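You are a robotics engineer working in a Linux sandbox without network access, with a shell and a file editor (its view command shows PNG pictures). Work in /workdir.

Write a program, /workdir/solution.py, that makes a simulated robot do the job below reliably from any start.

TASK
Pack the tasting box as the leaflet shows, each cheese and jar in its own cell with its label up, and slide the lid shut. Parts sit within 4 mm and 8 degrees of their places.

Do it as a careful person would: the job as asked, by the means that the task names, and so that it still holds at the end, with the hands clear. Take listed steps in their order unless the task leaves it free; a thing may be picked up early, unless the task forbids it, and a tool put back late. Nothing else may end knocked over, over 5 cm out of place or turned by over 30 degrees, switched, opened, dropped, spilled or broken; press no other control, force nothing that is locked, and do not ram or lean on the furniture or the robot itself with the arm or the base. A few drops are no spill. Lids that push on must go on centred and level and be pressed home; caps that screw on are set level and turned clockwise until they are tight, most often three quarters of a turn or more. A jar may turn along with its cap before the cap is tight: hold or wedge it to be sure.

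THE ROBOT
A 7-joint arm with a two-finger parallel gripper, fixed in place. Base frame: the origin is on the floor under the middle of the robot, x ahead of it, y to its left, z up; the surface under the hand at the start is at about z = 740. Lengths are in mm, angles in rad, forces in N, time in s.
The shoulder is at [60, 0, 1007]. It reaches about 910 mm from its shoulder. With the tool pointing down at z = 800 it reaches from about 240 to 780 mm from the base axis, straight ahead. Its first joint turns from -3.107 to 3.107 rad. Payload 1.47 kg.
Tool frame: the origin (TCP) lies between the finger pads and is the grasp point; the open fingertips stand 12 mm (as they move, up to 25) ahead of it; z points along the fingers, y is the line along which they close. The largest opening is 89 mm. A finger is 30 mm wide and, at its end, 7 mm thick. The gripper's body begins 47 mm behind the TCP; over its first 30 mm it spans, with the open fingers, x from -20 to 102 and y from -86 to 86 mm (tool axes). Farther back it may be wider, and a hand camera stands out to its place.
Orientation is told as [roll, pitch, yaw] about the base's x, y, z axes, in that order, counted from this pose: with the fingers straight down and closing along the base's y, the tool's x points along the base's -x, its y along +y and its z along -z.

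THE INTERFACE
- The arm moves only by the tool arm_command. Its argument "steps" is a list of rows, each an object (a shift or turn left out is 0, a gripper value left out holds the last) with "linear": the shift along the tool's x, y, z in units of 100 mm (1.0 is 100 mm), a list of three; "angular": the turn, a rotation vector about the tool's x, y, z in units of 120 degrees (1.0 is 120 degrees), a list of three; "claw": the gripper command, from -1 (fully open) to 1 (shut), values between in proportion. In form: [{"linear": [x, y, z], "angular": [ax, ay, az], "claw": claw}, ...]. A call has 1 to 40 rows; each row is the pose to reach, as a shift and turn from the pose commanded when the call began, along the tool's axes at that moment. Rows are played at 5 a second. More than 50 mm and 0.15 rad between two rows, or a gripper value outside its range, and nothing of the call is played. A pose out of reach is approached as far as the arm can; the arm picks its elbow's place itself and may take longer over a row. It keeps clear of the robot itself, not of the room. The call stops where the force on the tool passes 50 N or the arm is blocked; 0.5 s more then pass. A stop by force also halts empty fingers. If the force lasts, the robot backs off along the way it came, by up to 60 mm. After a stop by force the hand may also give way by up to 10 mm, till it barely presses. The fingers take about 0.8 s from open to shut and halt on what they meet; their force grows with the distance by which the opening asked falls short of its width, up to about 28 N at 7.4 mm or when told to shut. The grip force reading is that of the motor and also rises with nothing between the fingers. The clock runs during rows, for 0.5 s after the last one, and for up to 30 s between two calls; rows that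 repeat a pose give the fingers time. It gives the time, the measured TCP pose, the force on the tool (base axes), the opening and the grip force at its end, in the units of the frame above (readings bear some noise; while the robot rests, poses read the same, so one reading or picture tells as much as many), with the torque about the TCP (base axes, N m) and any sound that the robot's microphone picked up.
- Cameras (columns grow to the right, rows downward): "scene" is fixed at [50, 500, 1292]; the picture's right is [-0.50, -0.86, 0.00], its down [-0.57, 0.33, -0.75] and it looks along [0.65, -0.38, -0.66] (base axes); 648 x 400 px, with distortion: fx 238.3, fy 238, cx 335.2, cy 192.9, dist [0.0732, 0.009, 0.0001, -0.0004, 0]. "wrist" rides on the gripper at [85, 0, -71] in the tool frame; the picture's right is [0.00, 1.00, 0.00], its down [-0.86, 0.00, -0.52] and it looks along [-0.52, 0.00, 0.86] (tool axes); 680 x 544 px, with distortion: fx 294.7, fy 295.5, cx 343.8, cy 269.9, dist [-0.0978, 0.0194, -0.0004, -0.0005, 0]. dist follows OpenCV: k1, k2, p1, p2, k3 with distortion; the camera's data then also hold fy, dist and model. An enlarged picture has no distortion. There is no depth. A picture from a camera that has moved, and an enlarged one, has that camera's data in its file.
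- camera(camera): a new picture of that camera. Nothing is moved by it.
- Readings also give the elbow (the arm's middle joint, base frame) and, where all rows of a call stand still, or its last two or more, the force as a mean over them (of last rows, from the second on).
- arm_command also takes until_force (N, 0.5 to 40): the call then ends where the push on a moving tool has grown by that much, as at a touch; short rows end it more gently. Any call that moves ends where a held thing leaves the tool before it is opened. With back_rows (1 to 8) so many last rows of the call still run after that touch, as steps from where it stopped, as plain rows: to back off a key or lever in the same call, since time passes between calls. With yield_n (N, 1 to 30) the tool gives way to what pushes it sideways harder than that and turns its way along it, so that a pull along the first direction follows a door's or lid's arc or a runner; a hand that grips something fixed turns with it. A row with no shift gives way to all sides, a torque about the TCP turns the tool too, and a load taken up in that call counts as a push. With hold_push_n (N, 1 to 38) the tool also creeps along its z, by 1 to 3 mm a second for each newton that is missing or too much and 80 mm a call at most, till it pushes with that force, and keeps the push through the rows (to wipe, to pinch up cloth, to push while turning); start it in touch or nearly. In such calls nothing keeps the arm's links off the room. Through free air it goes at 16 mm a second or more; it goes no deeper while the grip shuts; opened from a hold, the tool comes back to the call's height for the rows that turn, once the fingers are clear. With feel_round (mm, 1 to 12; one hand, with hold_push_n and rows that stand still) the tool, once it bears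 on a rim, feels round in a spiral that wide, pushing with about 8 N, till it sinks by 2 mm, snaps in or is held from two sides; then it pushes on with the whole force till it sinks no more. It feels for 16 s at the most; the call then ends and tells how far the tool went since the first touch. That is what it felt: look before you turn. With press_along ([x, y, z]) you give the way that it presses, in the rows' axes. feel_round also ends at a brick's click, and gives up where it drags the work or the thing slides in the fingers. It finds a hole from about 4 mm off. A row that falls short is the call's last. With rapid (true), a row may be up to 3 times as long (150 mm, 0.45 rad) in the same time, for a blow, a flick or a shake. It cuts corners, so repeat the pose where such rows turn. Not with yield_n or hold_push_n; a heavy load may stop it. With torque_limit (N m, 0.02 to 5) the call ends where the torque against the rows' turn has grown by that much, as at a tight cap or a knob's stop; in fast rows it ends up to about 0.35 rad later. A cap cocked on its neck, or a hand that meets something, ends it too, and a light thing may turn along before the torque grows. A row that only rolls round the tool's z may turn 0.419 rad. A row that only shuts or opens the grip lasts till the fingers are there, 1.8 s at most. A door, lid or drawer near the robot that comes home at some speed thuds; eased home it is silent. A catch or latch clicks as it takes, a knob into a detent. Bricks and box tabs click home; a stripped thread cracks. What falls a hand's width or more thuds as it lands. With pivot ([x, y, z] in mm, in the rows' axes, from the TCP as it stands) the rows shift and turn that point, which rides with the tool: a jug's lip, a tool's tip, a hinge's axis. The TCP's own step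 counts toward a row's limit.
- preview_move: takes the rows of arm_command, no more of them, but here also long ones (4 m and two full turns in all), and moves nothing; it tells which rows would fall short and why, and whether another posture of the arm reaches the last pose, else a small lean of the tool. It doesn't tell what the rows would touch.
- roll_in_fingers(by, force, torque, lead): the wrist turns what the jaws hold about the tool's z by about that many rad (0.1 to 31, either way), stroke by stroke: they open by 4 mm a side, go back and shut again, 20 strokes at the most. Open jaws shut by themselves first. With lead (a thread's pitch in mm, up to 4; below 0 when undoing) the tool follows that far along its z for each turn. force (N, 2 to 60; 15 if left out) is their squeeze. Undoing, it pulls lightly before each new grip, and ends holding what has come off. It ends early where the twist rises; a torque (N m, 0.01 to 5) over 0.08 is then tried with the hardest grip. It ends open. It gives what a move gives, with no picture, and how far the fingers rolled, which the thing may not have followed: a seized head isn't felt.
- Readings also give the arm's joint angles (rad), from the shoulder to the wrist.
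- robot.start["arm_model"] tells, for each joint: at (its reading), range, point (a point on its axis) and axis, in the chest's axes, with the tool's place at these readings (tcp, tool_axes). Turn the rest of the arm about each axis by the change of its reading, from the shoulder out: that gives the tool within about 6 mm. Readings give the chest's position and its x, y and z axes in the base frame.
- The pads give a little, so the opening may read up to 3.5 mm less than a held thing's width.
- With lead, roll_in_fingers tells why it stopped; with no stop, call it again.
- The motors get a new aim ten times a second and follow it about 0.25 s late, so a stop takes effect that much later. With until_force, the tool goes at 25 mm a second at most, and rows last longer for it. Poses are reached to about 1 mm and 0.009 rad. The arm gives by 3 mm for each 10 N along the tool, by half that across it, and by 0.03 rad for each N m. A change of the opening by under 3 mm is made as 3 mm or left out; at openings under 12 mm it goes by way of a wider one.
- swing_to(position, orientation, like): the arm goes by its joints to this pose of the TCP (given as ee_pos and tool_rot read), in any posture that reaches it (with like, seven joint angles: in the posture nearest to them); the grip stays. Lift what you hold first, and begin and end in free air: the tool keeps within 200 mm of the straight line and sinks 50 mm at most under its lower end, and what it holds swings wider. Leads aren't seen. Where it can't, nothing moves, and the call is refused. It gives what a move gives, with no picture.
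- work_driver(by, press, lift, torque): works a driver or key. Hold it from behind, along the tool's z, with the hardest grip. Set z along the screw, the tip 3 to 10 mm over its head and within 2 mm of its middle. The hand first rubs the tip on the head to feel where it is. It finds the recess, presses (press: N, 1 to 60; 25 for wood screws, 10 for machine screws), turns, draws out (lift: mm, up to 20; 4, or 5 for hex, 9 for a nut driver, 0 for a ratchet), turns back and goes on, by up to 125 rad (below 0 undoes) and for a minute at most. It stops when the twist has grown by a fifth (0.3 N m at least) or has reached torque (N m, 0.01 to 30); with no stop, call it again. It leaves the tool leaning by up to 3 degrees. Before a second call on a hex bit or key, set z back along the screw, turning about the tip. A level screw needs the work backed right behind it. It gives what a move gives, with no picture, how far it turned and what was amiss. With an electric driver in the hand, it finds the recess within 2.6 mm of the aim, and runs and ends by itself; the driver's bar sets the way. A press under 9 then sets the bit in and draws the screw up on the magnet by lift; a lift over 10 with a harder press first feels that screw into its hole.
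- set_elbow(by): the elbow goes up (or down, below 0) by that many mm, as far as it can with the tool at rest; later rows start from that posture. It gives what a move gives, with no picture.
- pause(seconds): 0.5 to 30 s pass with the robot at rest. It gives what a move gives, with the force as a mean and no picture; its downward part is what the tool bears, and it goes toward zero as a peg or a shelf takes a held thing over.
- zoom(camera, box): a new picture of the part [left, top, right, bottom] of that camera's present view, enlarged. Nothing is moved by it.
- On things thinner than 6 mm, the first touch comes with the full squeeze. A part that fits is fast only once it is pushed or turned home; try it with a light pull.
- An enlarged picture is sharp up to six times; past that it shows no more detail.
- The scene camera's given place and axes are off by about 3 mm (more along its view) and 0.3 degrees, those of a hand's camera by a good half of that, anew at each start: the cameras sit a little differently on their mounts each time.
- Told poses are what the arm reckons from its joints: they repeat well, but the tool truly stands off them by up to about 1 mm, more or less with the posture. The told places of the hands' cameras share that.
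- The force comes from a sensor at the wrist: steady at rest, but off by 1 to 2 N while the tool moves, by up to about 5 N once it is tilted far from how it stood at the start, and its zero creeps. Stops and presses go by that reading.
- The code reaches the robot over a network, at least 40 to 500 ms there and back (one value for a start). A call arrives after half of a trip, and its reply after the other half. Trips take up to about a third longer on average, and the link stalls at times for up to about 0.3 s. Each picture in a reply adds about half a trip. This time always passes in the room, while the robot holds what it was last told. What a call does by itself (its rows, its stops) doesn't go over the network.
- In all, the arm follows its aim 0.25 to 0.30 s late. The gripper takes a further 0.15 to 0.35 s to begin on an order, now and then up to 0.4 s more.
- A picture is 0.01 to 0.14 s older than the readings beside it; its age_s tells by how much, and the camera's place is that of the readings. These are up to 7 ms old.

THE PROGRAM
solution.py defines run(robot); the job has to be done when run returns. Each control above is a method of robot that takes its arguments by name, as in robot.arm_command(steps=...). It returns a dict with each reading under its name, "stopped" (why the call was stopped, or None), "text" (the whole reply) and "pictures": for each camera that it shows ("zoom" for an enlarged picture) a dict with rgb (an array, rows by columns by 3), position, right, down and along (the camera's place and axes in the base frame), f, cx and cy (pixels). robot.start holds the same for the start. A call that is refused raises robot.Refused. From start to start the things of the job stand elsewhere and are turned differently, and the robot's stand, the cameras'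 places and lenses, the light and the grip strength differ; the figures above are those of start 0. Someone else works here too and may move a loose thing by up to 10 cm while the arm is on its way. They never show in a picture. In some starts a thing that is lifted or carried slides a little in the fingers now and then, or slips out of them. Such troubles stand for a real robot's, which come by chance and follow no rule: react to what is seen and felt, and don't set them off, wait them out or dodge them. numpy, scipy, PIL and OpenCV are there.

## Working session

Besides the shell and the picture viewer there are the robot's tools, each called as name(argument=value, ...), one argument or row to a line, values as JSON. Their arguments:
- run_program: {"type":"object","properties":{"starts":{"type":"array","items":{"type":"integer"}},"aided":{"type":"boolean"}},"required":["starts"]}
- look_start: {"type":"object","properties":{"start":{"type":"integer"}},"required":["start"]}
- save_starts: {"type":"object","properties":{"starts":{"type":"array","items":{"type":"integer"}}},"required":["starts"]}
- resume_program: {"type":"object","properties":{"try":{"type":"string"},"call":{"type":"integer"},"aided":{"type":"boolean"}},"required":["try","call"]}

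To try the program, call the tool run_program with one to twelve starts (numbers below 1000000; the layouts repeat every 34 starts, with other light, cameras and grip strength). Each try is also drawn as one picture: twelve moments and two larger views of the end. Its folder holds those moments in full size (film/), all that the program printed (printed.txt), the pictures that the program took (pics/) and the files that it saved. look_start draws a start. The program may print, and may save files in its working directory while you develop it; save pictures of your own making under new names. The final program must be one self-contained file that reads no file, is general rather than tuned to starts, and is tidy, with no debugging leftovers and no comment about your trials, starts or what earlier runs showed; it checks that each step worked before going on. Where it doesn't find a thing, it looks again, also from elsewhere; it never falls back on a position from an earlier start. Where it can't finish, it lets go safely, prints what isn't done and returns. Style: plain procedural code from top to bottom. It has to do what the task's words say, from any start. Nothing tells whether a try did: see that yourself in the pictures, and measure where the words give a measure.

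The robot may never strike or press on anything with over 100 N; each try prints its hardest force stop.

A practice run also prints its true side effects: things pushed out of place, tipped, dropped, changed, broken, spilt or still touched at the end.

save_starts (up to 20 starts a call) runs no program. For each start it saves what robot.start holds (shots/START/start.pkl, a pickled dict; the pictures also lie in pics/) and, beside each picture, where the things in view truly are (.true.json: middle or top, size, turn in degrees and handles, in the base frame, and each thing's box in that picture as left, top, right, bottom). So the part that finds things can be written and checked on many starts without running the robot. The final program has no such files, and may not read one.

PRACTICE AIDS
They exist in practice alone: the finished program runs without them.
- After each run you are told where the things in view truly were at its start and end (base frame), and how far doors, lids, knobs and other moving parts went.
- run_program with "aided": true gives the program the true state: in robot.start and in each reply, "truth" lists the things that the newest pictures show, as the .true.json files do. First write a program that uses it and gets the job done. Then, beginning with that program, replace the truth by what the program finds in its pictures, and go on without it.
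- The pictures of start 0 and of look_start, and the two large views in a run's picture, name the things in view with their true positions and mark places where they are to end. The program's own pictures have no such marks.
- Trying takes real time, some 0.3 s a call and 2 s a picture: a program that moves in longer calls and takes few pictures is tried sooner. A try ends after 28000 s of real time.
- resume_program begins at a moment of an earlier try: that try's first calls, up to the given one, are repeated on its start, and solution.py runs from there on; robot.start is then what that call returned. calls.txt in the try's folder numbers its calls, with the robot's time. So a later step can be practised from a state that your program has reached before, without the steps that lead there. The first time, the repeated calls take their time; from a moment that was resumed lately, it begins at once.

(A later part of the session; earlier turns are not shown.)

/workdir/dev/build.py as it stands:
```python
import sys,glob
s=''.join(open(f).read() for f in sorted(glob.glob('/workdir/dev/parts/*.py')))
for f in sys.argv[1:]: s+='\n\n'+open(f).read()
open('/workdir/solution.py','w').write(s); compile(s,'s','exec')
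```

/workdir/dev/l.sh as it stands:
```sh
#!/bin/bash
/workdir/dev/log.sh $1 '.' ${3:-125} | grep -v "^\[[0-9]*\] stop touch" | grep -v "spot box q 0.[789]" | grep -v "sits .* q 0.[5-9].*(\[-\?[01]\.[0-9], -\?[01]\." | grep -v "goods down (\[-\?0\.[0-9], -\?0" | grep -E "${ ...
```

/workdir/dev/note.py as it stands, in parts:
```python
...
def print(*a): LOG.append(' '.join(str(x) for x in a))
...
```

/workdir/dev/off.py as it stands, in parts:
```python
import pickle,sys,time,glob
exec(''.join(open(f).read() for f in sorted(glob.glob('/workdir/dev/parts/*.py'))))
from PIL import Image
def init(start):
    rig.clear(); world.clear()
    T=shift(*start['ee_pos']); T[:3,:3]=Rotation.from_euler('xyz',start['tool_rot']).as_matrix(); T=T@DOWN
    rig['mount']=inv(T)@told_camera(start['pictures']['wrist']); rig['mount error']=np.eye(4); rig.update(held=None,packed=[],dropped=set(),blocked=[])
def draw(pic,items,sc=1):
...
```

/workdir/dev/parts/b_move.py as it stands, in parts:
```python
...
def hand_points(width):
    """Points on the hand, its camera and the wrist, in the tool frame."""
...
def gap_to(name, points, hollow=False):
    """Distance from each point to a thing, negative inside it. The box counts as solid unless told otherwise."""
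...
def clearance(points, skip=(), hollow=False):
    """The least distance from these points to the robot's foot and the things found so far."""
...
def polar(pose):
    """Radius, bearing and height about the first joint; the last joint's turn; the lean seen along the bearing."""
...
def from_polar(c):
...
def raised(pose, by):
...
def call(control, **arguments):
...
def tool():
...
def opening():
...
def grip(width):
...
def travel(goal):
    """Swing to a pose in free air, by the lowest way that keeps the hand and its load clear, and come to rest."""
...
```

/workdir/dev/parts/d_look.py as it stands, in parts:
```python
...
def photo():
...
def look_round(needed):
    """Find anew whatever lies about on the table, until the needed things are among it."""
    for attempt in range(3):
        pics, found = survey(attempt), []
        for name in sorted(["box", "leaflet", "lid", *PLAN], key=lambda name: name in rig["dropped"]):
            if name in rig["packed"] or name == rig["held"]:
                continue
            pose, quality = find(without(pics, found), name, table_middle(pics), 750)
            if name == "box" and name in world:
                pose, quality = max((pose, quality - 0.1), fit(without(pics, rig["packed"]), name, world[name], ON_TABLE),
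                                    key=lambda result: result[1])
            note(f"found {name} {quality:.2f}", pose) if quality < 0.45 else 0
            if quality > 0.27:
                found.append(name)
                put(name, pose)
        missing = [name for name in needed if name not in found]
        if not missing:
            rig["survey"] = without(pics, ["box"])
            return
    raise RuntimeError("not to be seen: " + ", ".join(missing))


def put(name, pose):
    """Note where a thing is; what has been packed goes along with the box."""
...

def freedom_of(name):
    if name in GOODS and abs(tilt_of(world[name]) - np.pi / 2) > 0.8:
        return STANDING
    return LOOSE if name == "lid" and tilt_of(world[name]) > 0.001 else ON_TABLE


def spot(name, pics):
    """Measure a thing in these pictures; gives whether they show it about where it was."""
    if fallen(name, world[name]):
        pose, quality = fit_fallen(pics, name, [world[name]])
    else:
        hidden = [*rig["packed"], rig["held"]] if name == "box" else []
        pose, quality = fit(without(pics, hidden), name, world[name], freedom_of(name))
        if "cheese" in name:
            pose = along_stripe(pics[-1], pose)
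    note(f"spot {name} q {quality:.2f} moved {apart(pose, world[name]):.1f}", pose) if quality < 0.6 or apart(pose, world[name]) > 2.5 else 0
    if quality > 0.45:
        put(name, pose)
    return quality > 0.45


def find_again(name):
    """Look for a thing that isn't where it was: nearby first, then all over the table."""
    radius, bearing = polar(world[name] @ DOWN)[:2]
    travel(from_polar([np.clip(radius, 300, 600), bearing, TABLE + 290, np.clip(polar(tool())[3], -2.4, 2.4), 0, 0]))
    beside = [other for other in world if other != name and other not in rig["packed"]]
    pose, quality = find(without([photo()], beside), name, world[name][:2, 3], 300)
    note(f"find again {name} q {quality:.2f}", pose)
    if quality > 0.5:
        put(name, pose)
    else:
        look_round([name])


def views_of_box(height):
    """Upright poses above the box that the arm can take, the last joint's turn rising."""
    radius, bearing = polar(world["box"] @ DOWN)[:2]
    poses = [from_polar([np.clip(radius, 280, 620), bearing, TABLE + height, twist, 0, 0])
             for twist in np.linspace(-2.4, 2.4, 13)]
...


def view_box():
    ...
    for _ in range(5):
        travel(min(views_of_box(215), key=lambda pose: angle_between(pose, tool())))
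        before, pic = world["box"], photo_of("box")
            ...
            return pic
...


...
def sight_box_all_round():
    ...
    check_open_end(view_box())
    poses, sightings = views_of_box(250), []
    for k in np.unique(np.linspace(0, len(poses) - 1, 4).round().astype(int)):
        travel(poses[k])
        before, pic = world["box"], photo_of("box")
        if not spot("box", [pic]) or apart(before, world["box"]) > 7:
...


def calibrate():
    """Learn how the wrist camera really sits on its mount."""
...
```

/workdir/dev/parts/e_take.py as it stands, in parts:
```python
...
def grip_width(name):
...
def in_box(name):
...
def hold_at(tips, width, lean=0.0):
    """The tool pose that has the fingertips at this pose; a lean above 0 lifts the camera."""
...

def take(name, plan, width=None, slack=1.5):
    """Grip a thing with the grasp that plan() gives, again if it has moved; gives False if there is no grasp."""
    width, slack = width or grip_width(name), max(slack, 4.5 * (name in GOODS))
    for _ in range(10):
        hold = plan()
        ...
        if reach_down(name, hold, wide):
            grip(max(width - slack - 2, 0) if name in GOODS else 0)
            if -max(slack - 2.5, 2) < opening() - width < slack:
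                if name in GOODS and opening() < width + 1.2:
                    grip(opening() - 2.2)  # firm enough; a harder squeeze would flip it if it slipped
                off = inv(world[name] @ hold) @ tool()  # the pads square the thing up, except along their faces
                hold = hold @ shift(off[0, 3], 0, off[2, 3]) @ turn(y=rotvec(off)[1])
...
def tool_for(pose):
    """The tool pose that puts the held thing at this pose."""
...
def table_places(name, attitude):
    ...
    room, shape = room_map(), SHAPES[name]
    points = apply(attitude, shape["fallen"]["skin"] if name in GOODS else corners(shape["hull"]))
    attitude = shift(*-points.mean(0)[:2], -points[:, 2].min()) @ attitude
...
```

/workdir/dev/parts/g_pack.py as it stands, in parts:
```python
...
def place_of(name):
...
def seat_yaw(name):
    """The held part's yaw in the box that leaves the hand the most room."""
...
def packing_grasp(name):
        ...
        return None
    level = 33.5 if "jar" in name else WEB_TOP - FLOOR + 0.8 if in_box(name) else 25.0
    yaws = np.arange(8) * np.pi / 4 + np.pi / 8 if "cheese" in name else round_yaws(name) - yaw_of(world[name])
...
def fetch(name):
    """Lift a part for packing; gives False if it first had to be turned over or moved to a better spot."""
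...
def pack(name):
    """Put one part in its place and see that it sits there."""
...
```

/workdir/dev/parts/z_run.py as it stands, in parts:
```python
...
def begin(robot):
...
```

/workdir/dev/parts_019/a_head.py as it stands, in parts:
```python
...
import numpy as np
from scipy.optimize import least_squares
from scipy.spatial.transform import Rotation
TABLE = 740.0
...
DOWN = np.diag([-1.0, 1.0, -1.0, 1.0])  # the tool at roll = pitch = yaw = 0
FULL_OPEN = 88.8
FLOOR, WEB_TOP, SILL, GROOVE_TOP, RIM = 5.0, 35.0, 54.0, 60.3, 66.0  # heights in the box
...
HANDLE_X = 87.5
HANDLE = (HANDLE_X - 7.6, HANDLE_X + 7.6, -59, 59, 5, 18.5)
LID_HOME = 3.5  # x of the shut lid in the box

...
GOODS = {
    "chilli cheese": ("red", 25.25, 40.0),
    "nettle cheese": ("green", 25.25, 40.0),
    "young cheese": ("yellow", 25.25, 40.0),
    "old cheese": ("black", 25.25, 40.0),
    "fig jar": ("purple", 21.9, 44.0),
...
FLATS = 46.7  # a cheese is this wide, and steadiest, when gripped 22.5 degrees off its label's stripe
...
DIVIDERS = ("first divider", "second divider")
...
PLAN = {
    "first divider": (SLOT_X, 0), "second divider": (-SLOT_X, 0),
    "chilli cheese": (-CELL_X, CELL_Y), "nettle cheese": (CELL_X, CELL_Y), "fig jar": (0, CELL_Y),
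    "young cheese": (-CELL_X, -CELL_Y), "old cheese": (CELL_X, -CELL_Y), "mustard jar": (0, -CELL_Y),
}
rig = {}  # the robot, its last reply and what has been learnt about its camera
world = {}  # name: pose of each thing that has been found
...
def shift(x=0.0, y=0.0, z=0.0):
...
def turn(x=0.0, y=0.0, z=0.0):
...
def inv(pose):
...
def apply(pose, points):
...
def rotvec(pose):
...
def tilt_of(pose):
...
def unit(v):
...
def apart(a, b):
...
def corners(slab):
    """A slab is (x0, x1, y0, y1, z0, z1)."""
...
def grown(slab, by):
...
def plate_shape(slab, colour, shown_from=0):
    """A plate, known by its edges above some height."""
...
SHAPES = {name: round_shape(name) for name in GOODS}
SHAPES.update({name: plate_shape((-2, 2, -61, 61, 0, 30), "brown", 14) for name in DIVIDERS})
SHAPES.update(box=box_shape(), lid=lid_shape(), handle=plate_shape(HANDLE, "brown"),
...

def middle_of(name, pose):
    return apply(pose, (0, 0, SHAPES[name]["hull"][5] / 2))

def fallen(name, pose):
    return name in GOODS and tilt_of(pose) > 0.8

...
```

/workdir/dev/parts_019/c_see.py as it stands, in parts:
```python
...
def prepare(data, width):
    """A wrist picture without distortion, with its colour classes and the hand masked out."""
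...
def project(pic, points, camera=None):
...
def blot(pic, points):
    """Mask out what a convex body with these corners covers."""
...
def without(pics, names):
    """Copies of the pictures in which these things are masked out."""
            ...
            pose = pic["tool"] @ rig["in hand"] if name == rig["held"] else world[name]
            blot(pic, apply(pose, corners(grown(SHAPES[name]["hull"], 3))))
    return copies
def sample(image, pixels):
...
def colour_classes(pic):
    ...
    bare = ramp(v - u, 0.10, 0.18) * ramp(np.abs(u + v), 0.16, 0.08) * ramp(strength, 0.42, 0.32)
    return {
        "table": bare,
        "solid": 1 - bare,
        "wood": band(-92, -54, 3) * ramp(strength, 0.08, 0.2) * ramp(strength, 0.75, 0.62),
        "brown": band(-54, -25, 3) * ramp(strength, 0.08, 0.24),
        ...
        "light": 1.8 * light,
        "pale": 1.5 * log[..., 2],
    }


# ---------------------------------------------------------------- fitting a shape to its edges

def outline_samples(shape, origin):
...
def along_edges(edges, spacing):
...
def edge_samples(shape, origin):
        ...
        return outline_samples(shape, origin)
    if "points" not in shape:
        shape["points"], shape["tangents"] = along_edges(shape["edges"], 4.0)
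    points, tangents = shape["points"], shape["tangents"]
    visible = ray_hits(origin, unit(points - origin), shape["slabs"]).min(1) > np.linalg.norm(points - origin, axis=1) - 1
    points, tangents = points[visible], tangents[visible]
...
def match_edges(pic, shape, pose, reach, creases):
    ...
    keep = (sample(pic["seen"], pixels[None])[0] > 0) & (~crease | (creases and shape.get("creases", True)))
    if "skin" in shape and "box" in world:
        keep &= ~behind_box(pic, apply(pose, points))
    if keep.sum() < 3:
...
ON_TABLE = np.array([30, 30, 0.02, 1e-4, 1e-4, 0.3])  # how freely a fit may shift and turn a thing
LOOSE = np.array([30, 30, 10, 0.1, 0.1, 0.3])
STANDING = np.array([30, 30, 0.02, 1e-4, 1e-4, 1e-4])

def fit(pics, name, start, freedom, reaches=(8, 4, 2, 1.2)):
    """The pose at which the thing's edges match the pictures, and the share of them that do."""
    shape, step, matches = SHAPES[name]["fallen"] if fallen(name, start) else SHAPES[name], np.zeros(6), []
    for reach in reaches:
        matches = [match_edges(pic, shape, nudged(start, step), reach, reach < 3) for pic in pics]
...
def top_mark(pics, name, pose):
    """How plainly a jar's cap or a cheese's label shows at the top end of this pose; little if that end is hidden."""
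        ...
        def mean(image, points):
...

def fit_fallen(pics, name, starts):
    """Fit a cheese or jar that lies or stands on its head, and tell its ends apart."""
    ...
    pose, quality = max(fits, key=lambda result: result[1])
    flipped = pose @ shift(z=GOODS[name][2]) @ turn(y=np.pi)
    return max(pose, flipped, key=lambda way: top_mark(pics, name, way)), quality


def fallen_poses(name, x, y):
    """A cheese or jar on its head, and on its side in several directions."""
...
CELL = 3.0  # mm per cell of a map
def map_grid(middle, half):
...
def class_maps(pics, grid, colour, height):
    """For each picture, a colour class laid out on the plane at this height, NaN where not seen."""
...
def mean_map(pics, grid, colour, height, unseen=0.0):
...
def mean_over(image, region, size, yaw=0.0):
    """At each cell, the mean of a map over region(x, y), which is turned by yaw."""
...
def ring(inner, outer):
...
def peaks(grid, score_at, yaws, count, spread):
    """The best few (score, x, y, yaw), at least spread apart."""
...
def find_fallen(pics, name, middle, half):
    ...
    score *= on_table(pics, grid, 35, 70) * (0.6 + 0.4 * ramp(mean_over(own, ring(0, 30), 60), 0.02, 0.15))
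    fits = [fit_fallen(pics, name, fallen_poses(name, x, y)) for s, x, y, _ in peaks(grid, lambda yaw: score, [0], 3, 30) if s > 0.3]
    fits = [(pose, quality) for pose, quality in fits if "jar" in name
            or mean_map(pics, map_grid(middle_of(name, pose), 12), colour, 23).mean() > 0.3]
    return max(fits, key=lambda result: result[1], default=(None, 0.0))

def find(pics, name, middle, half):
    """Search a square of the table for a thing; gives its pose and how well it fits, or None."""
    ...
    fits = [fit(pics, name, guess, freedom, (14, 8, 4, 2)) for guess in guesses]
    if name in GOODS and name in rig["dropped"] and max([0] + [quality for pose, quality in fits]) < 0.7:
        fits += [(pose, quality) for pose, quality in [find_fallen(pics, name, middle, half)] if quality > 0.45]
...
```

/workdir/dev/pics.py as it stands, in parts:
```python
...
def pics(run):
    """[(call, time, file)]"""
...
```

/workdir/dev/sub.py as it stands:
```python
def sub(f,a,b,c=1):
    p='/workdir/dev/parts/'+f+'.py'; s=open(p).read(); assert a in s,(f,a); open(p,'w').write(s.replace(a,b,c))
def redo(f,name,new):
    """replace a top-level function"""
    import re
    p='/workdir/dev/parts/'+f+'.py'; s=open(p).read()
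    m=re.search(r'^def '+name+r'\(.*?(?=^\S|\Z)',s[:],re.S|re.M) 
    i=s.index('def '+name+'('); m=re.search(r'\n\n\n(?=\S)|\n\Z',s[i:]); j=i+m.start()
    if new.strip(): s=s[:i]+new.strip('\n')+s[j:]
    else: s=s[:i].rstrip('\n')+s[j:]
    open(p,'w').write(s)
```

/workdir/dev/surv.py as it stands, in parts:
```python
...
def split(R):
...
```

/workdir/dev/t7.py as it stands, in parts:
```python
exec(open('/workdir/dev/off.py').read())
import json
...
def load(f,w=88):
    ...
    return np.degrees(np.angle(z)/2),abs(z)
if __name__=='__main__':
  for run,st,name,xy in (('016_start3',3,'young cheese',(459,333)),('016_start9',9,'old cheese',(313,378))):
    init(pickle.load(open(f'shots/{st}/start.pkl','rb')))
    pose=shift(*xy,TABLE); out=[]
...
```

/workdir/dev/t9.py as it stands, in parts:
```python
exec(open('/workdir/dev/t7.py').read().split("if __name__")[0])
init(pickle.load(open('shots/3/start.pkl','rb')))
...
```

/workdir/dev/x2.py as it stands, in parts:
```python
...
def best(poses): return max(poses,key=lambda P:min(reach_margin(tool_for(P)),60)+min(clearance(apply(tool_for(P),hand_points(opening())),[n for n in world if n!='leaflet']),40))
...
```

View /workdir/dev/m.png

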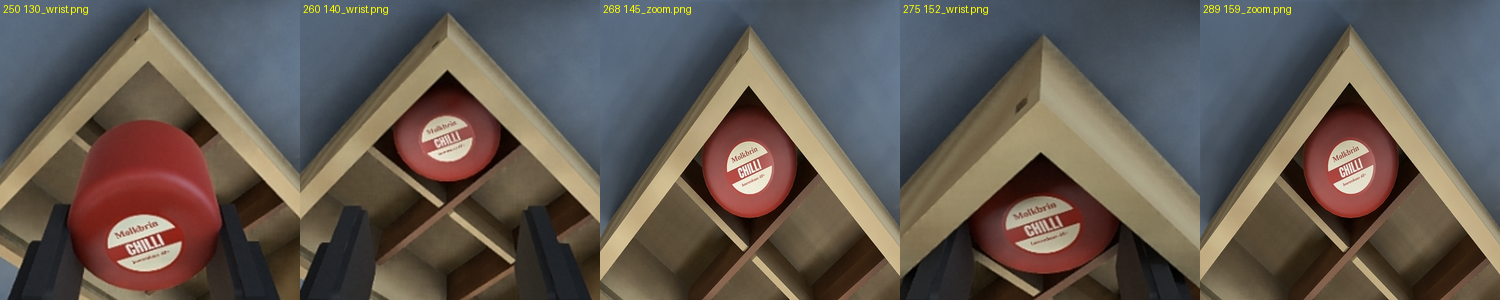

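```bash
cd /workdir && cat > /tmp/t.py <<'EOF'
exec(open('/workdir/dev/t7.py').read().split("if __name__")[0])
import re
for run,st in (('021_start1',1),('021_start4',4),('019_start10',10),('019_start2',2),('019_start8',8),('019_start0',0),('019_start5',5)):
    init(pickle.load(open(f'shots/{st}/start.pkl','rb')))
    L=open(f'runs/{run}/log.txt').read().split('\n')
    for i,l in enumerate(L):
        if 'goods down' in l and 'cheese' in L[i+1]:
            t=float(l[1:l.index(']')]); name=re.search(r'sits (\w+ cheese)',L[i+1]).group(1)
            c,tt,f=[p for p in PP.pics(run) if p[1]<t][-1]
            pic=load(f,46); best=[]
            lev=21 if run<'02' else 25
            for a in (9,-9):
                start=pic['tool']@inv(hold_at(shift(a,0,lev),FLATS))
                p,q=fit([pic],name,start,np.array([5,5,5,.1,.1,1e-4]),(6,3,1.5,1)); best.append((q,a,p,start))
            q,a,p,start=max(best,key=lambda b:b[0]); d=inv(start)@p
            print(run,t,name[:6],a,'q%.2f'%q,'bottom',d[:3,3].round(1),'pitch',np.degrees(rotvec(d)[:2]).round(1),re.search(r'\(\[(.*?)\]',L[i+1]).group(1), l.split(' w ')[1][:10])
EOF
python3 /tmp/t.py
```

```text
021_start1 255.0 chilli 9 q0.85 bottom [-0.4 -2.3 -2. ] pitch [-0.3  0.6] -2.3, 2.5, 0.0 46.1 8.2  
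021_start4 181.0 chilli 9 q0.85 bottom [-0.8 -1.  -0.9] pitch [-0.1  0.6] -0.1, -0.3, 0.0 47.7 8.7 s
021_start4 227.0 nettle 9 q0.88 bottom [-1.1  0.1 -0.4] pitch [0.5 0.8] -2.5, -2.9, 0.0 47.7 6.7  
021_start4 265.0 nettle 9 q0.88 bottom [-0.2 -0.  -5.8] pitch [0.3 0.4] 0.5, -0.8, 0.0 46.7 6.2  
021_start4 350.0 young  -9 q0.96 bottom [-1.5  0.1  0.5] pitch [0.5 0.3] -1.7, -1.3, 0.0 47.7 4.9 s
021_start4 386.0 old ch -9 q0.83 bottom [-0.6 -0.2 -0.4] pitch [ 0.2 -0.1] 0.0, -0.5, 0.0 47.7 7.0 s
019_start10 206.0 chilli 9 q0.88 bottom [-0.6 -1.1  0.8] pitch [0.  0.2] -2.9, 3.3, 0.0 45.9 11.4 
019_start2 335.0 chilli -9 q0.52 bottom [ 0.8 -2.3 -3.5] pitch [0.1 1.8] 3.6, -1.7, 0.0 46.9 8.3  
019_start2 363.0 chilli 9 q0.75 bottom [ 18.   -2.6 -12.3] pitch [-0.4  1.4] -0.2, -0.1, 0.0 45.1 7.7  
019_start2 556.0 nettle -9 q0.85 bottom [-0.8 -2.9 -0.9] pitch [-0.1  0.2] -1.7, 0.7, 0.0 49.3 26.4 
019_start2 626.0 young  9 q0.85 bottom [-0.5 -2.9 -1.9] pitch [-0.1  0.4] -0.4, 0.1, 0.0 48.6 21.9 
019_start2 727.0 old ch 9 q0.79 bottom [ 1.  -3.1 -1.9] pitch [-1.1 -0.4] 0.7, 1.5, 0.0 47.9 7.0  
019_start8 179.0 chilli 9 q0.85 bottom [ 0.6 -0.5 -3.6] pitch [-0.1  0.7] 1.7, -1.0, 0.0 45.9 8.4  
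019_start8 216.0 nettle 9 q0.88 bottom [ 0.3  0.2 -3.4] pitch [0.1 0.5] -1.9, -0.9, 0.0 48.8 23.1 
019_start8 401.0 young  -9 q0.92 bottom [-0.5 -0.4 -3.6] pitch [0.3 0.3] -0.6, -0.4, 0.0 47.5 7.2  
019_start8 432.0 old ch -9 q0.92 bottom [ 0.1 -1.  -0.4] pitch [-0.4 -1.8] -1.3, -0.2, 0.0 47.9 7.4  
019_start0 205.0 chilli 9 q0.85 bottom [ 1.9  0.7 -1.2] pitch [0.4 0.4] 0.4, -0.9, 0.0 46.4 8.3  
019_start0 240.0 nettle -9 q0.65 bottom [ 4.5  0.6 -9. ] pitch [0.4 8.3] 0.1, 0.8, 0.0 48.1 27.2 
019_start0 314.0 young  9 q0.85 bottom [ 0.7 -0.1 -0.5] pitch [0.  0.5] -0.9, 0.9, 0.0 48.8 27.0 
019_start0 347.0 old ch -9 q0.84 bottom [ 1.2  0.4 -0.2] pitch [ 0.1 -0.6] -0.3, -0.9, 0.0 48.1 8.1  
019_start5 292.0 chilli 9 q0.85 bottom [ 1.4  1.9 -2.6] pitch [0.5 0.4] 0.3, -1.6, 0.0 46.5 7.2  
019_start5 328.0 nettle -9 q0.85 bottom [-0.1  1.2 -1. ] pitch [ 0.3 -0.6] -0.8, 1.2, 0.0 49.2 20.6 
019_start5 394.0 young  9 q0.85 bottom [ 0.7  1.8 -0.8] pitch [0.6 0.3] 0.1, -1.7, 0.0 48.1 19.6 
019_start5 424.0 old ch -9 q0.85 bottom [ 0.4  1.9 -0.3] pitch [-0.3 -1. ] -2.1, 0.9, 0.0 49.2 20.4 
```

```bash
cd /workdir && cat > /tmp/e.py <<'EOF'
exec(open('dev/sub.py').read())
sub('g_pack','if in_box(name) else 25.0','if in_box(name) else 28.0')
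sub('e_take','def take(name, plan, width=None, slack=1.5):','def take(name, plan, width=None):')
sub('e_take','    width, slack = width or grip_width(name), max(slack, 4.5 * (name in GOODS))\n','    width = width or grip_width(name)\n')
sub('e_take','''            grip(max(width - slack - 2, 0) if name in GOODS else 0)
            if -max(slack - 2.5, 2) < opening() - width < slack:
                if name in GOODS and opening() < width + 1.2:
                    grip(opening() - 2.2)  # firm enough; a harder squeeze would flip it if it slipped
''','''            grip(width - 7.5 if name in GOODS else 0)
            if abs(opening() - width) < (5 if name in GOODS else 2.2):
                if name in GOODS:
                    grip(min(opening() - 2.2, width - 1.5))  # firm enough; a harder squeeze would flip it if it slipped
''')
sub('d_look','''            if name in rig["packed"] or name == rig["held"]:
                continue''','''            if name in rig["packed"] or name in world and in_box(name) and name not in needed:
                continue''')
sub('d_look','if quality > 0.27:','if quality > (0.27 if name in needed else 0.5):')
redo('d_look','views_of_box','''
def views_of(name, height):
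    """Upright poses above a thing that the arm can take, the last joint's turn rising."""
    radius, bearing = polar(shift(*middle_of(name, world[name])) @ DOWN)[:2]
    poses = [from_polar([np.clip(radius, 280, 620), bearing, TABLE + height, twist, 0, 0])
             for twist in np.linspace(-2.4, 2.4, 13)]
    return [pose for pose in poses if clearance(apply(pose, hand_points(FULL_OPEN))) > 25] or views_of(name, height + 40)


def views_all_round(name, height):
    poses = views_of(name, height)
    poses = [poses[k] for k in np.unique(np.linspace(0, len(poses) - 1, 4).round().astype(int))]
    return poses[::-1] if polar(tool())[3] > 0 else poses


def look_about(name):
    """Pictures from several sides of the place where a thing was last."""
    pics = []
    grip(FULL_OPEN)
    for pose in views_all_round(name, 210):
        travel(pose)
        pics.append(photo())
    return pics
''')
sub('d_look','views_of_box(215)','views_of("box", 215)')
sub('d_look','''    poses, sightings = views_of_box(250), []
    for k in np.unique(np.linspace(0, len(poses) - 1, 4).round().astype(int)):
        travel(poses[k])
''','''    sightings = []
    for pose in views_all_round("box", 250):
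        travel(pose)
''')
EOF
python3 /tmp/e.py; cat > dev/x11.py <<'EOF'
def _run(robot):
    begin(robot)
    look_round(["box","leaflet","lid",*PLAN])
    calibrate()
    rng=np.random.default_rng(int(abs(robot.start['ee_pos'][0])*10))
    data=[]
    def dropit(name,pose):
        goal=tool_for(pose); travel(goal)
        rig['held']=None; grip(opening()+12); world[name]=shift(*pose[:2,3],TABLE)
        raw=[]; grip(FULL_OPEN)
        for v in views_all_round(name,210):
            travel(v); r=call('camera',camera='wrist'); raw.append(r['pictures']['wrist'])
        data.append(dict(name=name,raw=raw,truth=r.get('truth'),world={k:v.copy() for k,v in world.items()},rig={k:rig[k] for k in('mount','mount error','table tones')},packed=list(rig['packed'])))
        pickle.dump(data,open('drops.pkl','wb'))
        t=[t for t in r['truth'] if name.split()[name in DIVIDERS] in t['name']]
        print('done',name,[(apply(inv(world['box']),x['centre']).round().astype(int).tolist(),x['tilt']) for x in t])
    pack(DIVIDERS[0]); pack(DIVIDERS[1])
    for name in list(PLAN)[2:]:
        if fetch(name) or fetch(name):
            dropit(name,raised(place_of(name),78)@shift(*rng.normal(0,9,2))@turn(z=seat_yaw(name)))
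            world.pop(name)
EOF
python3 dev/build.py dev/note.py dev/x11.py
```

```text
(no output)
```

run_program(
  starts=[0,10],
  aided=true,
)

```text
start 0: the program ran to its end; ended at 432 s after 210 calls; force stops 0; side effects: none; picture: runs/022_start0/film.png
truly, at the start (base frame, mm): open tasting box middle [465.0, 102.0, 773.0], turned -167.0 degrees; cross divider middle [491.0, 323.0, 761.0], turned -101.0 degrees; cross divider middle [480.0, 264.0, 761.0], turned -101.0 degrees; baby chilli cheese middle [400.0, 516.0, 760.0], turned 21.0 degrees; mini fig jam jar middle [303.0, 162.0, 762.0], turned -14.0 degrees; baby nettle cheese middle [293.0, 36.0, 760.0], turned 125.0 degrees; baby young cheese middle [288.0, 364.0, 760.0], turned -113.0 degrees; mini mustard jar middle [543.0, 440.0, 762.0], turned -76.0 degrees; baby old cheese middle [352.0, 240.0, 760.0], turned -173.0 degrees; sliding box lid middle [455.0, -87.0, 749.0], turned 172.0 degrees; divider block middle [485.0, 293.0, 748.0], turned -101.0 degrees; leaflet middle [745.0, 131.0, 873.0], turned -87.0 degrees
truly, at the end (base frame, mm): open tasting box middle [465.0, 100.0, 773.0], turned -168.0 degrees; cross divider middle [496.0, 107.0, 760.0], turned 16.0 degrees; cross divider middle [435.0, 93.0, 760.0], turned 2.0 degrees; baby chilli cheese middle [533.0, 86.0, 769.0], turned 54.0 degrees; mini fig jam jar middle [466.0, 73.0, 774.0], turned 33.0 degrees; baby nettle cheese middle [409.0, 54.0, 765.0], turned 172.0 degrees; baby young cheese middle [516.0, 136.0, 770.0], turned -171.0 degrees; mini mustard jar middle [460.0, 136.0, 767.0], turned -19.0 degrees; baby old cheese middle [397.0, 108.0, 770.0], turned -167.0 degrees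; sliding box lid middle [455.0, -87.0, 749.0], turned 172.0 degrees; divider block middle [485.0, 293.0, 748.0], turned -101.0 degrees; leaflet middle [745.0, 131.0, 873.0], turned -87.0 degrees; lid rest middle [300.0, -190.0, 747.0], turned -90.0 degrees
done chilli cheese [([-59, 31, 29], 95)]
done nettle cheese [([58, 34, 25], 0)]
done fig jar [([4, 29, 34], 32)]
done young cheese [([-58, -21, 30], 90)]
done old cheese [([64, -22, 30], 90)]
done mustard jar [([-3, -34, 27], 0)]

start 10: the program ran to its end; ended at 508 s after 220 calls; force stops 0; side effects: none; picture: runs/022_start10/film.png
truly, at the start (base frame, mm): open tasting box middle [321.0, 140.0, 773.0], turned -111.0 degrees; cross divider middle [511.0, 468.0, 761.0], turned -125.0 degrees; cross divider middle [476.0, 419.0, 761.0], turned -125.0 degrees; baby chilli cheese middle [249.0, 538.0, 760.0], turned -146.0 degrees; mini fig jam jar middle [367.0, 331.0, 762.0], turned 3.0 degrees; baby nettle cheese middle [347.0, 417.0, 760.0], turned 70.0 degrees; baby young cheese middle [254.0, 321.0, 760.0], turned -64.0 degrees; mini mustard jar middle [419.0, 589.0, 762.0], turned -46.0 degrees; baby old cheese middle [342.0, 593.0, 760.0], turned -174.0 degrees; sliding box lid middle [378.0, -146.0, 763.0], turned 88.0 degrees; leaflet middle [627.0, 62.0, 873.0], turned -70.0 degrees; divider block middle [493.0, 444.0, 748.0], turned -125.0 degrees
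truly, at the end (base frame, mm): open tasting box middle [323.0, 141.0, 773.0], turned -110.0 degrees; cross divider middle [312.0, 111.0, 760.0], turned -115.0 degrees; cross divider middle [334.0, 170.0, 760.0], turned -101.0 degrees; baby chilli cheese middle [372.0, 191.0, 765.0], turned 165.0 degrees; mini fig jam jar middle [357.0, 118.0, 767.0], turned -88.0 degrees; baby nettle cheese middle [328.0, 74.0, 765.0], turned 132.0 degrees; baby young cheese middle [316.0, 214.0, 765.0], turned 29.0 degrees; mini mustard jar middle [300.0, 150.0, 767.0], turned -125.0 degrees; baby old cheese middle [276.0, 98.0, 765.0], turned 180.0 degrees; sliding box lid middle [378.0, -146.0, 763.0], turned 88.0 degrees; lid rest middle [337.0, -124.0, 747.0], turned -105.0 degrees; leaflet middle [627.0, 62.0, 873.0], turned -70.0 degrees; divider block middle [493.0, 444.0, 748.0], turned -125.0 degrees
done chilli cheese [([-62, 28, 25], 0)]
done nettle cheese [([58, 30, 25], 0)]
done fig jar [([8, 41, 27], 0)]
done young cheese [([-67, -31, 25], 0)]
done old cheese [([55, -27, 25], 0)]
done mustard jar [([-2, -23, 27], 0)]
```

```bash
cd /workdir && python3 - <<'EOF'
import pickle
from PIL import Image
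W=Image.new('RGB',(1600,640))
for r,run in enumerate(('022_start0','022_start10')):
    d=pickle.load(open(f'runs/{run}/drops.pkl','rb'))[-1]
    for k,p in enumerate(d['raw']):
        W.paste(Image.fromarray(p['rgb']).crop((215,70,475,278)).resize((400,320),Image.LANCZOS),(400*k,320*r))
W.save('dev/m.png'); print(d['truth'][3])
EOF
```

```text
{'name': 'baby chilli cheese', 'centre': [372.0, 191.0, 765.0], 'size': [51.0, 51.0, 40.0], 'yaw': 165.0, 'tilt': 0, 'foot_top_z': [745.0, 785.0]}
```

View /workdir/dev/m.png

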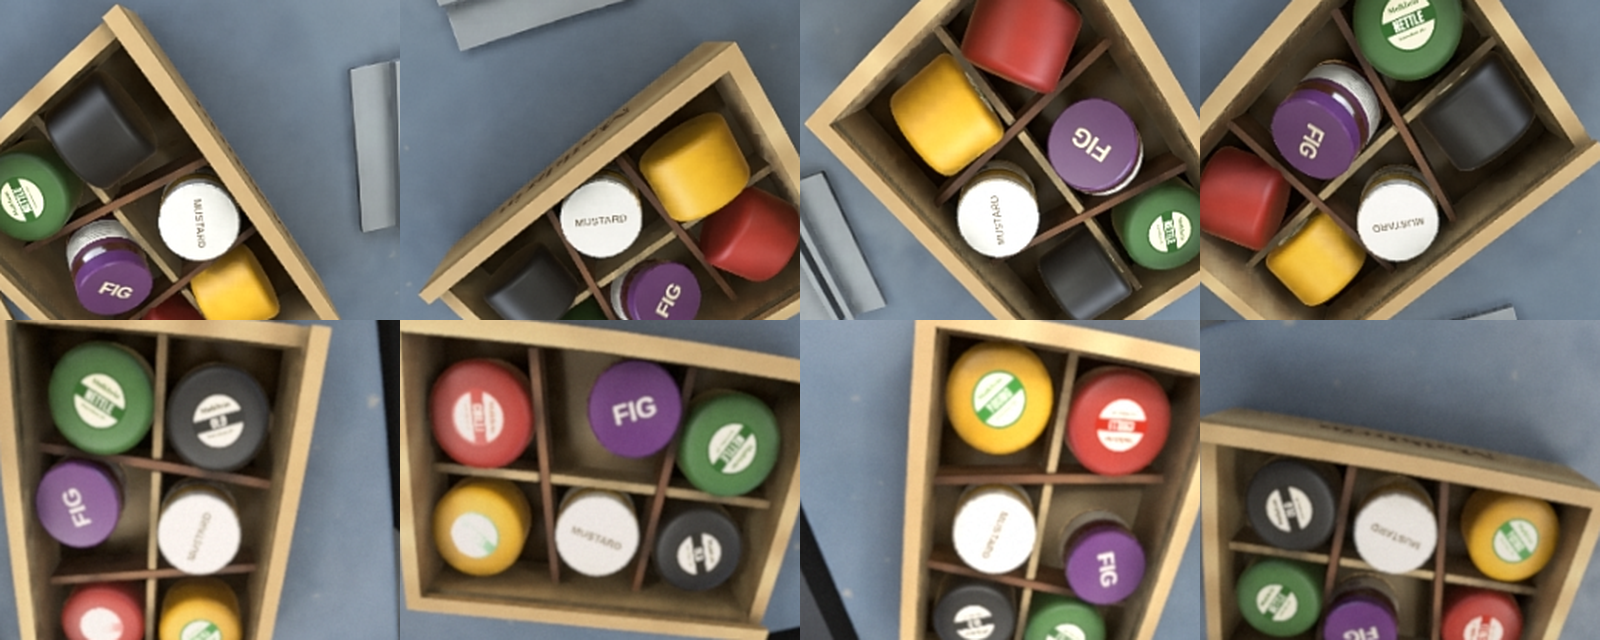

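```bash
cd /workdir
cat > /tmp/e.py <<'EOF'
exec(open('dev/sub.py').read())
import re,glob
for f in glob.glob('dev/parts/*.py')+['dev/off.py']:
    s=open(f).read(); s=s.replace('rig["dropped"]','rig["lost"]').replace('dropped=set()','lost=set()'); open(f,'w').write(s)
sub('a_head','from scipy.optimize','from scipy import ndimage\nfrom scipy.optimize')
sub('a_head','''SHAPES.update({name: plate_shape((-2, 2, -61, 61, 0, 30), "brown", 14) for name in DIVIDERS})''',
'''SHAPES.update({name: dict(plate_shape(DIVIDER, "brown", 14), fallen=plate_shape(DIVIDER, "brown")) for name in DIVIDERS})''')
sub('a_head','LID_HOME =','DIVIDER = (-2, 2, -61, 61, 0, 30)\nLID_HOME =')
sub('a_head','return name in GOODS and tilt_of(pose) > 0.8','return name in PLAN and tilt_of(pose) > (0.8 if name in GOODS else 0.15)')
sub('a_head','''def fallen(name, pose):''','''def upended(name, pose):
    return pose @ shift(z=SHAPES[name]["hull"][5]) @ turn(y=np.pi)


def fallen(name, pose):''')
sub('c_see','''            blot(pic, apply(pose, corners(grown(SHAPES[name]["hull"], 3))))''','''            blot(pic, apply(pose, outer_points(name, 3)))''')
sub('a_head','''def middle_of(''','''def outer_points(name, margin=0.0):
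    """Points whose convex hull holds a thing with this margin."""
    if name not in GOODS:
        return corners(grown(SHAPES[name]["hull"], margin))
    skin = SHAPES[name]["fallen"]["skin"]
    return skin + margin * unit(skin - (0, 0, GOODS[name][2] / 2))


def middle_of(''')
sub('e_take','points = apply(attitude, shape["fallen"]["skin"] if name in GOODS else corners(shape["hull"]))','points = apply(attitude, outer_points(name))')
sub('c_see','''    return {
        "table": bare,
        "solid": 1 - bare,
        "wood"''','''    classes = {
        "table": bare,
        "wood"''')
sub('c_see','''        "pale": 1.5 * log[..., 2],
    }
''','''        "pale": 1.5 * log[..., 2],
    }
    classes["solid"] = 1 - bare
    classes["foreign"] = np.maximum(1 - bare - classes["wood"] - classes["brown"], classes["yellow"])
    return classes
''')
sub('c_see','''    if "skin" in shape and "box" in world:
''','''    if shape.get("small") and "box" in world:
''')
sub('c_see','''    shape, step, matches = SHAPES[name]["fallen"] if fallen(name, start) else SHAPES[name], np.zeros(6), []
''','''    shape, step, matches = shape_at(name, start), np.zeros(6), []
''')
sub('c_see','''def fit(pics''','''def shape_at(name, pose):
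    """What to look for, by how and where the thing lies."""
    shape = dict(SHAPES[name]["fallen"] if fallen(name, pose) else SHAPES[name], small=name in PLAN)
    if shape["colours"] == ["solid"] and gap_to("box", middle_of(name, pose)) < 25:
        shape["colours"] = ["foreign"]
    return shape


def fit(pics''')
sub('c_see','''    if "points" not in shape:
        shape["points"], shape["tangents"] = along_edges(shape["edges"], 4.0)
    points, tangents = shape["points"], shape["tangents"]
''','''    if "samples" not in shape:
        shape["samples"] = along_edges(shape["edges"], 4.0)
    points, tangents = shape["samples"]
''')
sub('c_see','LOOSE = np','FREE = np.array([30, 30, 30, 0.6, 0.6, 0.6])\nLOOSE = np')
sub('c_see','''    flipped = pose @ shift(z=GOODS[name][2]) @ turn(y=np.pi)
    return max(pose, flipped, key''','''    return max(pose, upended(name, pose), key''')
redo('c_see','fit_fallen','''
def fit_fallen(pics, name, starts, freedom=None):
    """Fit a cheese or jar that lies or stands on its head, and tell its ends apart."""
    fits = [fit(pics, name, start, freedom_at(name, start) if freedom is None else freedom, (14, 8, 4, 2)) for start in starts]
    pose, quality = best_of(fits)
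    return max(pose, upended(name, pose), key=lambda way: top_mark(pics, name, way)), quality
''')
sub('c_see','''def shape_at(''','''def freedom_at(name, pose):
    if name in GOODS and abs(tilt_of(pose) - np.pi / 2) > 0.8:
        return STANDING
    return LOOSE if name == "lid" and tilt_of(pose) > 0.001 else ON_TABLE


def best_of(fits):
    return max(fits, key=lambda result: result[1], default=(None, 0.0))


def shape_at(''')
redo('d_look','freedom_of','')
for f in 'd_look','e_take','g_pack':
    p=f'dev/parts/{f}.py'; s=open(p).read(); s=s.replace('freedom_of(name)','freedom_at(name, world[name])'); open(p,'w').write(s)
sub('g_pack','fit([pic], name, start, freedom_at(name, world[name]))','fit([pic], name, start, freedom_at(name, start))')
redo('c_see','fallen_poses','''
def fallen_poses(name, middle):
    """A cheese or jar on its head, and on its side in several directions."""
    attitudes = [turn(y=np.pi)] + [turn(z=yaw) @ turn(y=np.pi / 2) for yaw in np.arange(6) * np.pi / 6]
    levels = [GOODS[name][2] / 2 - 23] + [0] * 6
    return [shift(*middle) @ shift(z=level) @ attitude @ shift(z=-GOODS[name][2] / 2) for attitude, level in zip(attitudes, levels)]
''')
sub('c_see','fallen_poses(name, x, y))','fallen_poses(name, (x, y, TABLE + 23)))')
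s=open('dev/parts/c_see.py').read().replace('max(fits, key=lambda result: result[1], default=(None, 0.0))','best_of(fits)').replace('def best_of(fits):\n    return best_of(fits)','def best_of(fits):\n    return max(fits, key=lambda result: result[1], default=(None, 0.0))')
s+='''

# ---------------------------------------------------------------- finding what has been dropped

def find_in_box(pics, name):
    """Search the box for a cheese or jar, which may stand, lie or lean in a cell or on top of other parts."""
    grid, spots = map_grid(world["box"][:2, 3], 130), []
    inside = gap_to("box", np.dstack([grid, np.full(grid.shape[:2], TABLE + 33)])) < -12
    for height in 38, 52, 70:
        score = mean_over(mean_map(pics, grid, "foreign", height, 0.3), ring(0, 22), 30) * inside
        spots += [(s, x, y, TABLE + height - 10) for s, x, y, _ in peaks(grid, lambda yaw: score, [0], 1, 30)]
    score, *middle = max(spots)
    if score < 0.5:
        return None, 0.0
    standing = fit(pics, name, shift(*middle[:2], TABLE + FLOOR), STANDING, (14, 8, 4, 2))
    leaning = best_of(fit(pics, name, shift(*middle) @ turn(z=yaw) @ turn(y=0.5) @ turn(z=-yaw) @ shift(z=-20), FREE, (14, 8, 4, 2))
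                      for yaw in np.arange(4) * np.pi / 2)
    lying = fit_fallen(pics, name, fallen_poses(name, middle), FREE)
    note(f"in box {score:.2f} {np.round(middle)} standing {standing[1]:.2f} leaning {leaning[1]:.2f} lying {lying[1]:.2f}")
    if standing[1] > max(0.5, leaning[1] - 0.15):
        return standing
    return leaning if leaning[1] > max(0.55, lying[1] - 0.1) else lying


def brown_bars(pics, middle, half):
    """Frames in the middle of the longish brown things that the pictures agree on, with y along them."""
    grid, heights = map_grid(middle, half), np.arange(2, 100, CELL)
    maps = np.array([class_maps(pics, grid, "brown", height) for height in heights])
    votes, seen = (np.nan_to_num(maps) > 0.35).sum(1), np.isfinite(maps).sum(1)
    labels, _ = ndimage.label(ndimage.binary_dilation((votes >= 2) & (votes >= 0.7 * seen)))
    frames = []
    for label in 1 + np.argsort(-np.bincount(labels.ravel())[1:])[:5]:
        level, row, column = np.nonzero(labels == label)
        points = np.column_stack([grid[row, column], TABLE + heights[level]])
        along = np.linalg.eigh(np.cov((points * (1, 1, 0.3)).T))[1][:, 2] * (1, 1, 1 / 0.3)
        along, across = unit(along), unit(np.cross(along, (0, 0, 1)))
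        if 45 < np.ptp(points @ along) < 190:
            frames.append(shift(*points.mean(0)))
            frames[-1][:3, :3] = np.column_stack([across, along, np.cross(across, along)])
    return frames[:3]


def notch_mark(pics, pose):
    """How plainly a divider's notch shows at the bottom edge of this pose."""
    notch = apply(pose, [(x, 0, z) for x in (-2, 2) for z in (3, 6, 9, 12)])
    return -np.mean([sample(pic["class"]["brown"], project(pic, notch)[None]) for pic in pics])


def find_plate(pics, name, middle):
    """Search for a divider, or for the lid by its handle, however it lies."""
    if name == "lid":
        ways = [turn(z=yaw) @ turn(y=pitch) @ shift(-HANDLE_X, 0, -12) for yaw in (0, np.pi) for pitch in (-0.35, 0, 0.35)]
    else:
        ways = [turn(y=roll) @ shift(z=-15) for roll in np.pi * np.array([0, 0.25, 0.5, 0.75])]
    pose, quality = best_of(fit(pics, name, bar @ way, FREE, (14, 14, 8, 4, 2))
                            for bar in brown_bars(pics, middle, 260) for way in ways)
    if name in DIVIDERS and pose is not None:
        pose = max(pose, upended(name, pose), key=lambda way: notch_mark(pics, way))
    return pose, quality
'''
open('dev/parts/c_see.py','w').write(s)
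redo('d_look','find_again','''
def search_nearby(name):
    """Look round a thing's last place, in the box as well; gives whether it was found."""
    pics, middle = look_about(name), middle_of(name, world[name])[:2]
    others = [other for other in world if other != name]
    if name != "box" and gap_to("box", middle_of(name, world[name])) < 100:
        spot("box", without(pics, ["lid"] * (name != "lid")))
    if name == "box":
        fits = [find(without(pics, set(others) - set(rig["packed"])), name, middle, 300)]
    elif name in GOODS:
        fits = [find(without(pics, others), name, middle, 300)]
        if fits[0][1] < 0.7:
            fits.append(find_in_box(without(pics, set(others) & set(GOODS)), name))
    else:
        fits = [find_plate(without(pics, set(others) - {"box"}), name, middle)]
    pose, quality = best_of(fits)
    note(f"nearby {name} q {quality:.2f}", pose)
    if quality > 0.45:
        put(name, pose)
    return quality > 0.45


def find_again(name):
    """Look for a thing that isn't where it was: nearby first, then all over the table."""
    rig["lost"].add(name)
    if not search_nearby(name):
        look_round([name])
        search_nearby(name)
    rig["lost"].discard(name)
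''')
sub('d_look','''    pics = []
    grip(FULL_OPEN)
    for pose in views_all_round(name, 210):
        travel(pose)
        pics.append(photo())
    return pics''','''    pics = []
    if not rig["held"]:
        grip(FULL_OPEN)
    for pose in views_all_round(name, 210):
        travel(pose)
        pics.append(photo())
    return without(pics, [rig["held"]])''')
sub('d_look','''    if fallen(name, world[name]):
        pose, quality = fit_fallen''','''    if name in GOODS and fallen(name, world[name]):
        pose, quality = fit_fallen''')
EOF
python3 /tmp/e.py; cat > dev/t10.py <<'EOF'
exec(open('/workdir/dev/off.py').read())
def note(t,p=None): print('    ',t)
def setup(d):
    rig.clear(); world.clear(); rig.update(d['rig']); rig.update(held=None,packed=list(d['packed']),lost=set(),blocked=[]); world.update(d['world'])
    return [prepare(r,88) for r in d['raw']]
if __name__=='__main__':
  for run in sys.argv[1:]:
    done={}
    for d in pickle.load(open(f'runs/{run}/drops.pkl','rb')):
        pics=setup(d); name=d['name']; t0=time.time()
        world['box']=fit(without(pics,rig['packed']),'box',world['box'],ON_TABLE)[0]
        world.update(done)
        p,q=find_in_box(without(pics,done),name)
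        t=[t for t in d['truth'] if name.split()[0] in t['name']][0]
        if p is not None:
            done[name]=p
            print(name,'q%.2f'%q,(middle_of(name,p)-t['centre']).round(1),round(np.degrees(tilt_of(p))),t['tilt'],'%.0fs'%(time.time()-t0))
        else: print(name,'none')
EOF
python3 dev/t10.py 022_start0 022_start10
```

```text
     in box 0.98 [527.  84. 768.] standing 0.07 leaning 0.42 lying 0.82
chilli cheese q0.82 [-0.4 -0.3  0.5] 94 95 1s
     in box 1.00 [416.  57. 768.] standing 0.85 leaning 0.85 lying 0.79
nettle cheese q0.85 [0.  0.1 0. ] 0 0 1s
     in box 0.99 [473.  75. 782.] standing 0.56 leaning 0.88 lying 0.57
fig jar q0.88 [-0.4  0.4  0.7] 31 32 1s
     in box 1.00 [515. 138. 768.] standing 0.04 leaning 0.24 lying 0.92
young cheese q0.92 [0.4 0.4 1.2] 90 90 1s
     in box 0.84 [395. 108. 768.] standing 0.15 leaning 0.43 lying 0.44
old cheese q0.44 [ 0.9 -0.8 -3.8] 95 90 1s
     in box 0.95 [461. 135. 768.] standing 0.77 leaning 0.88 lying 0.75
mustard jar q0.77 [-0.9 -0.3  0. ] 0 0 1s
     in box 1.00 [369. 184. 768.] standing 0.88 leaning 0.88 lying 0.67
chilli cheese q0.88 [ 0.8 -0.9  0. ] 0 0 1s
     in box 1.00 [329.  76. 768.] standing 0.84 leaning 0.84 lying 0.71
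nettle cheese q0.84 [0.8 0.4 0. ] 0 0 1s
     in box 0.97 [356. 118. 782.] standing 0.80 leaning 0.89 lying 0.69
fig jar q0.80 [ 0.1 -0.6  0. ] 0 0 1s
     in box 0.97 [316. 208. 768.] standing 0.84 leaning 0.85 lying 0.78
young cheese q0.84 [ 0.3 -0.6  0. ] 0 0 1s
     in box 1.00 [275.  97. 768.] standing 0.79 leaning 0.82 lying 0.63
old cheese q0.79 [ 0.6 -0.4 -0. ] 0 0 1s
     in box 0.95 [302. 151. 768.] standing 0.79 leaning 0.92 lying 0.68
mustard jar q0.79 [ 0.2 -0.1  0. ] 0 0 1s
```

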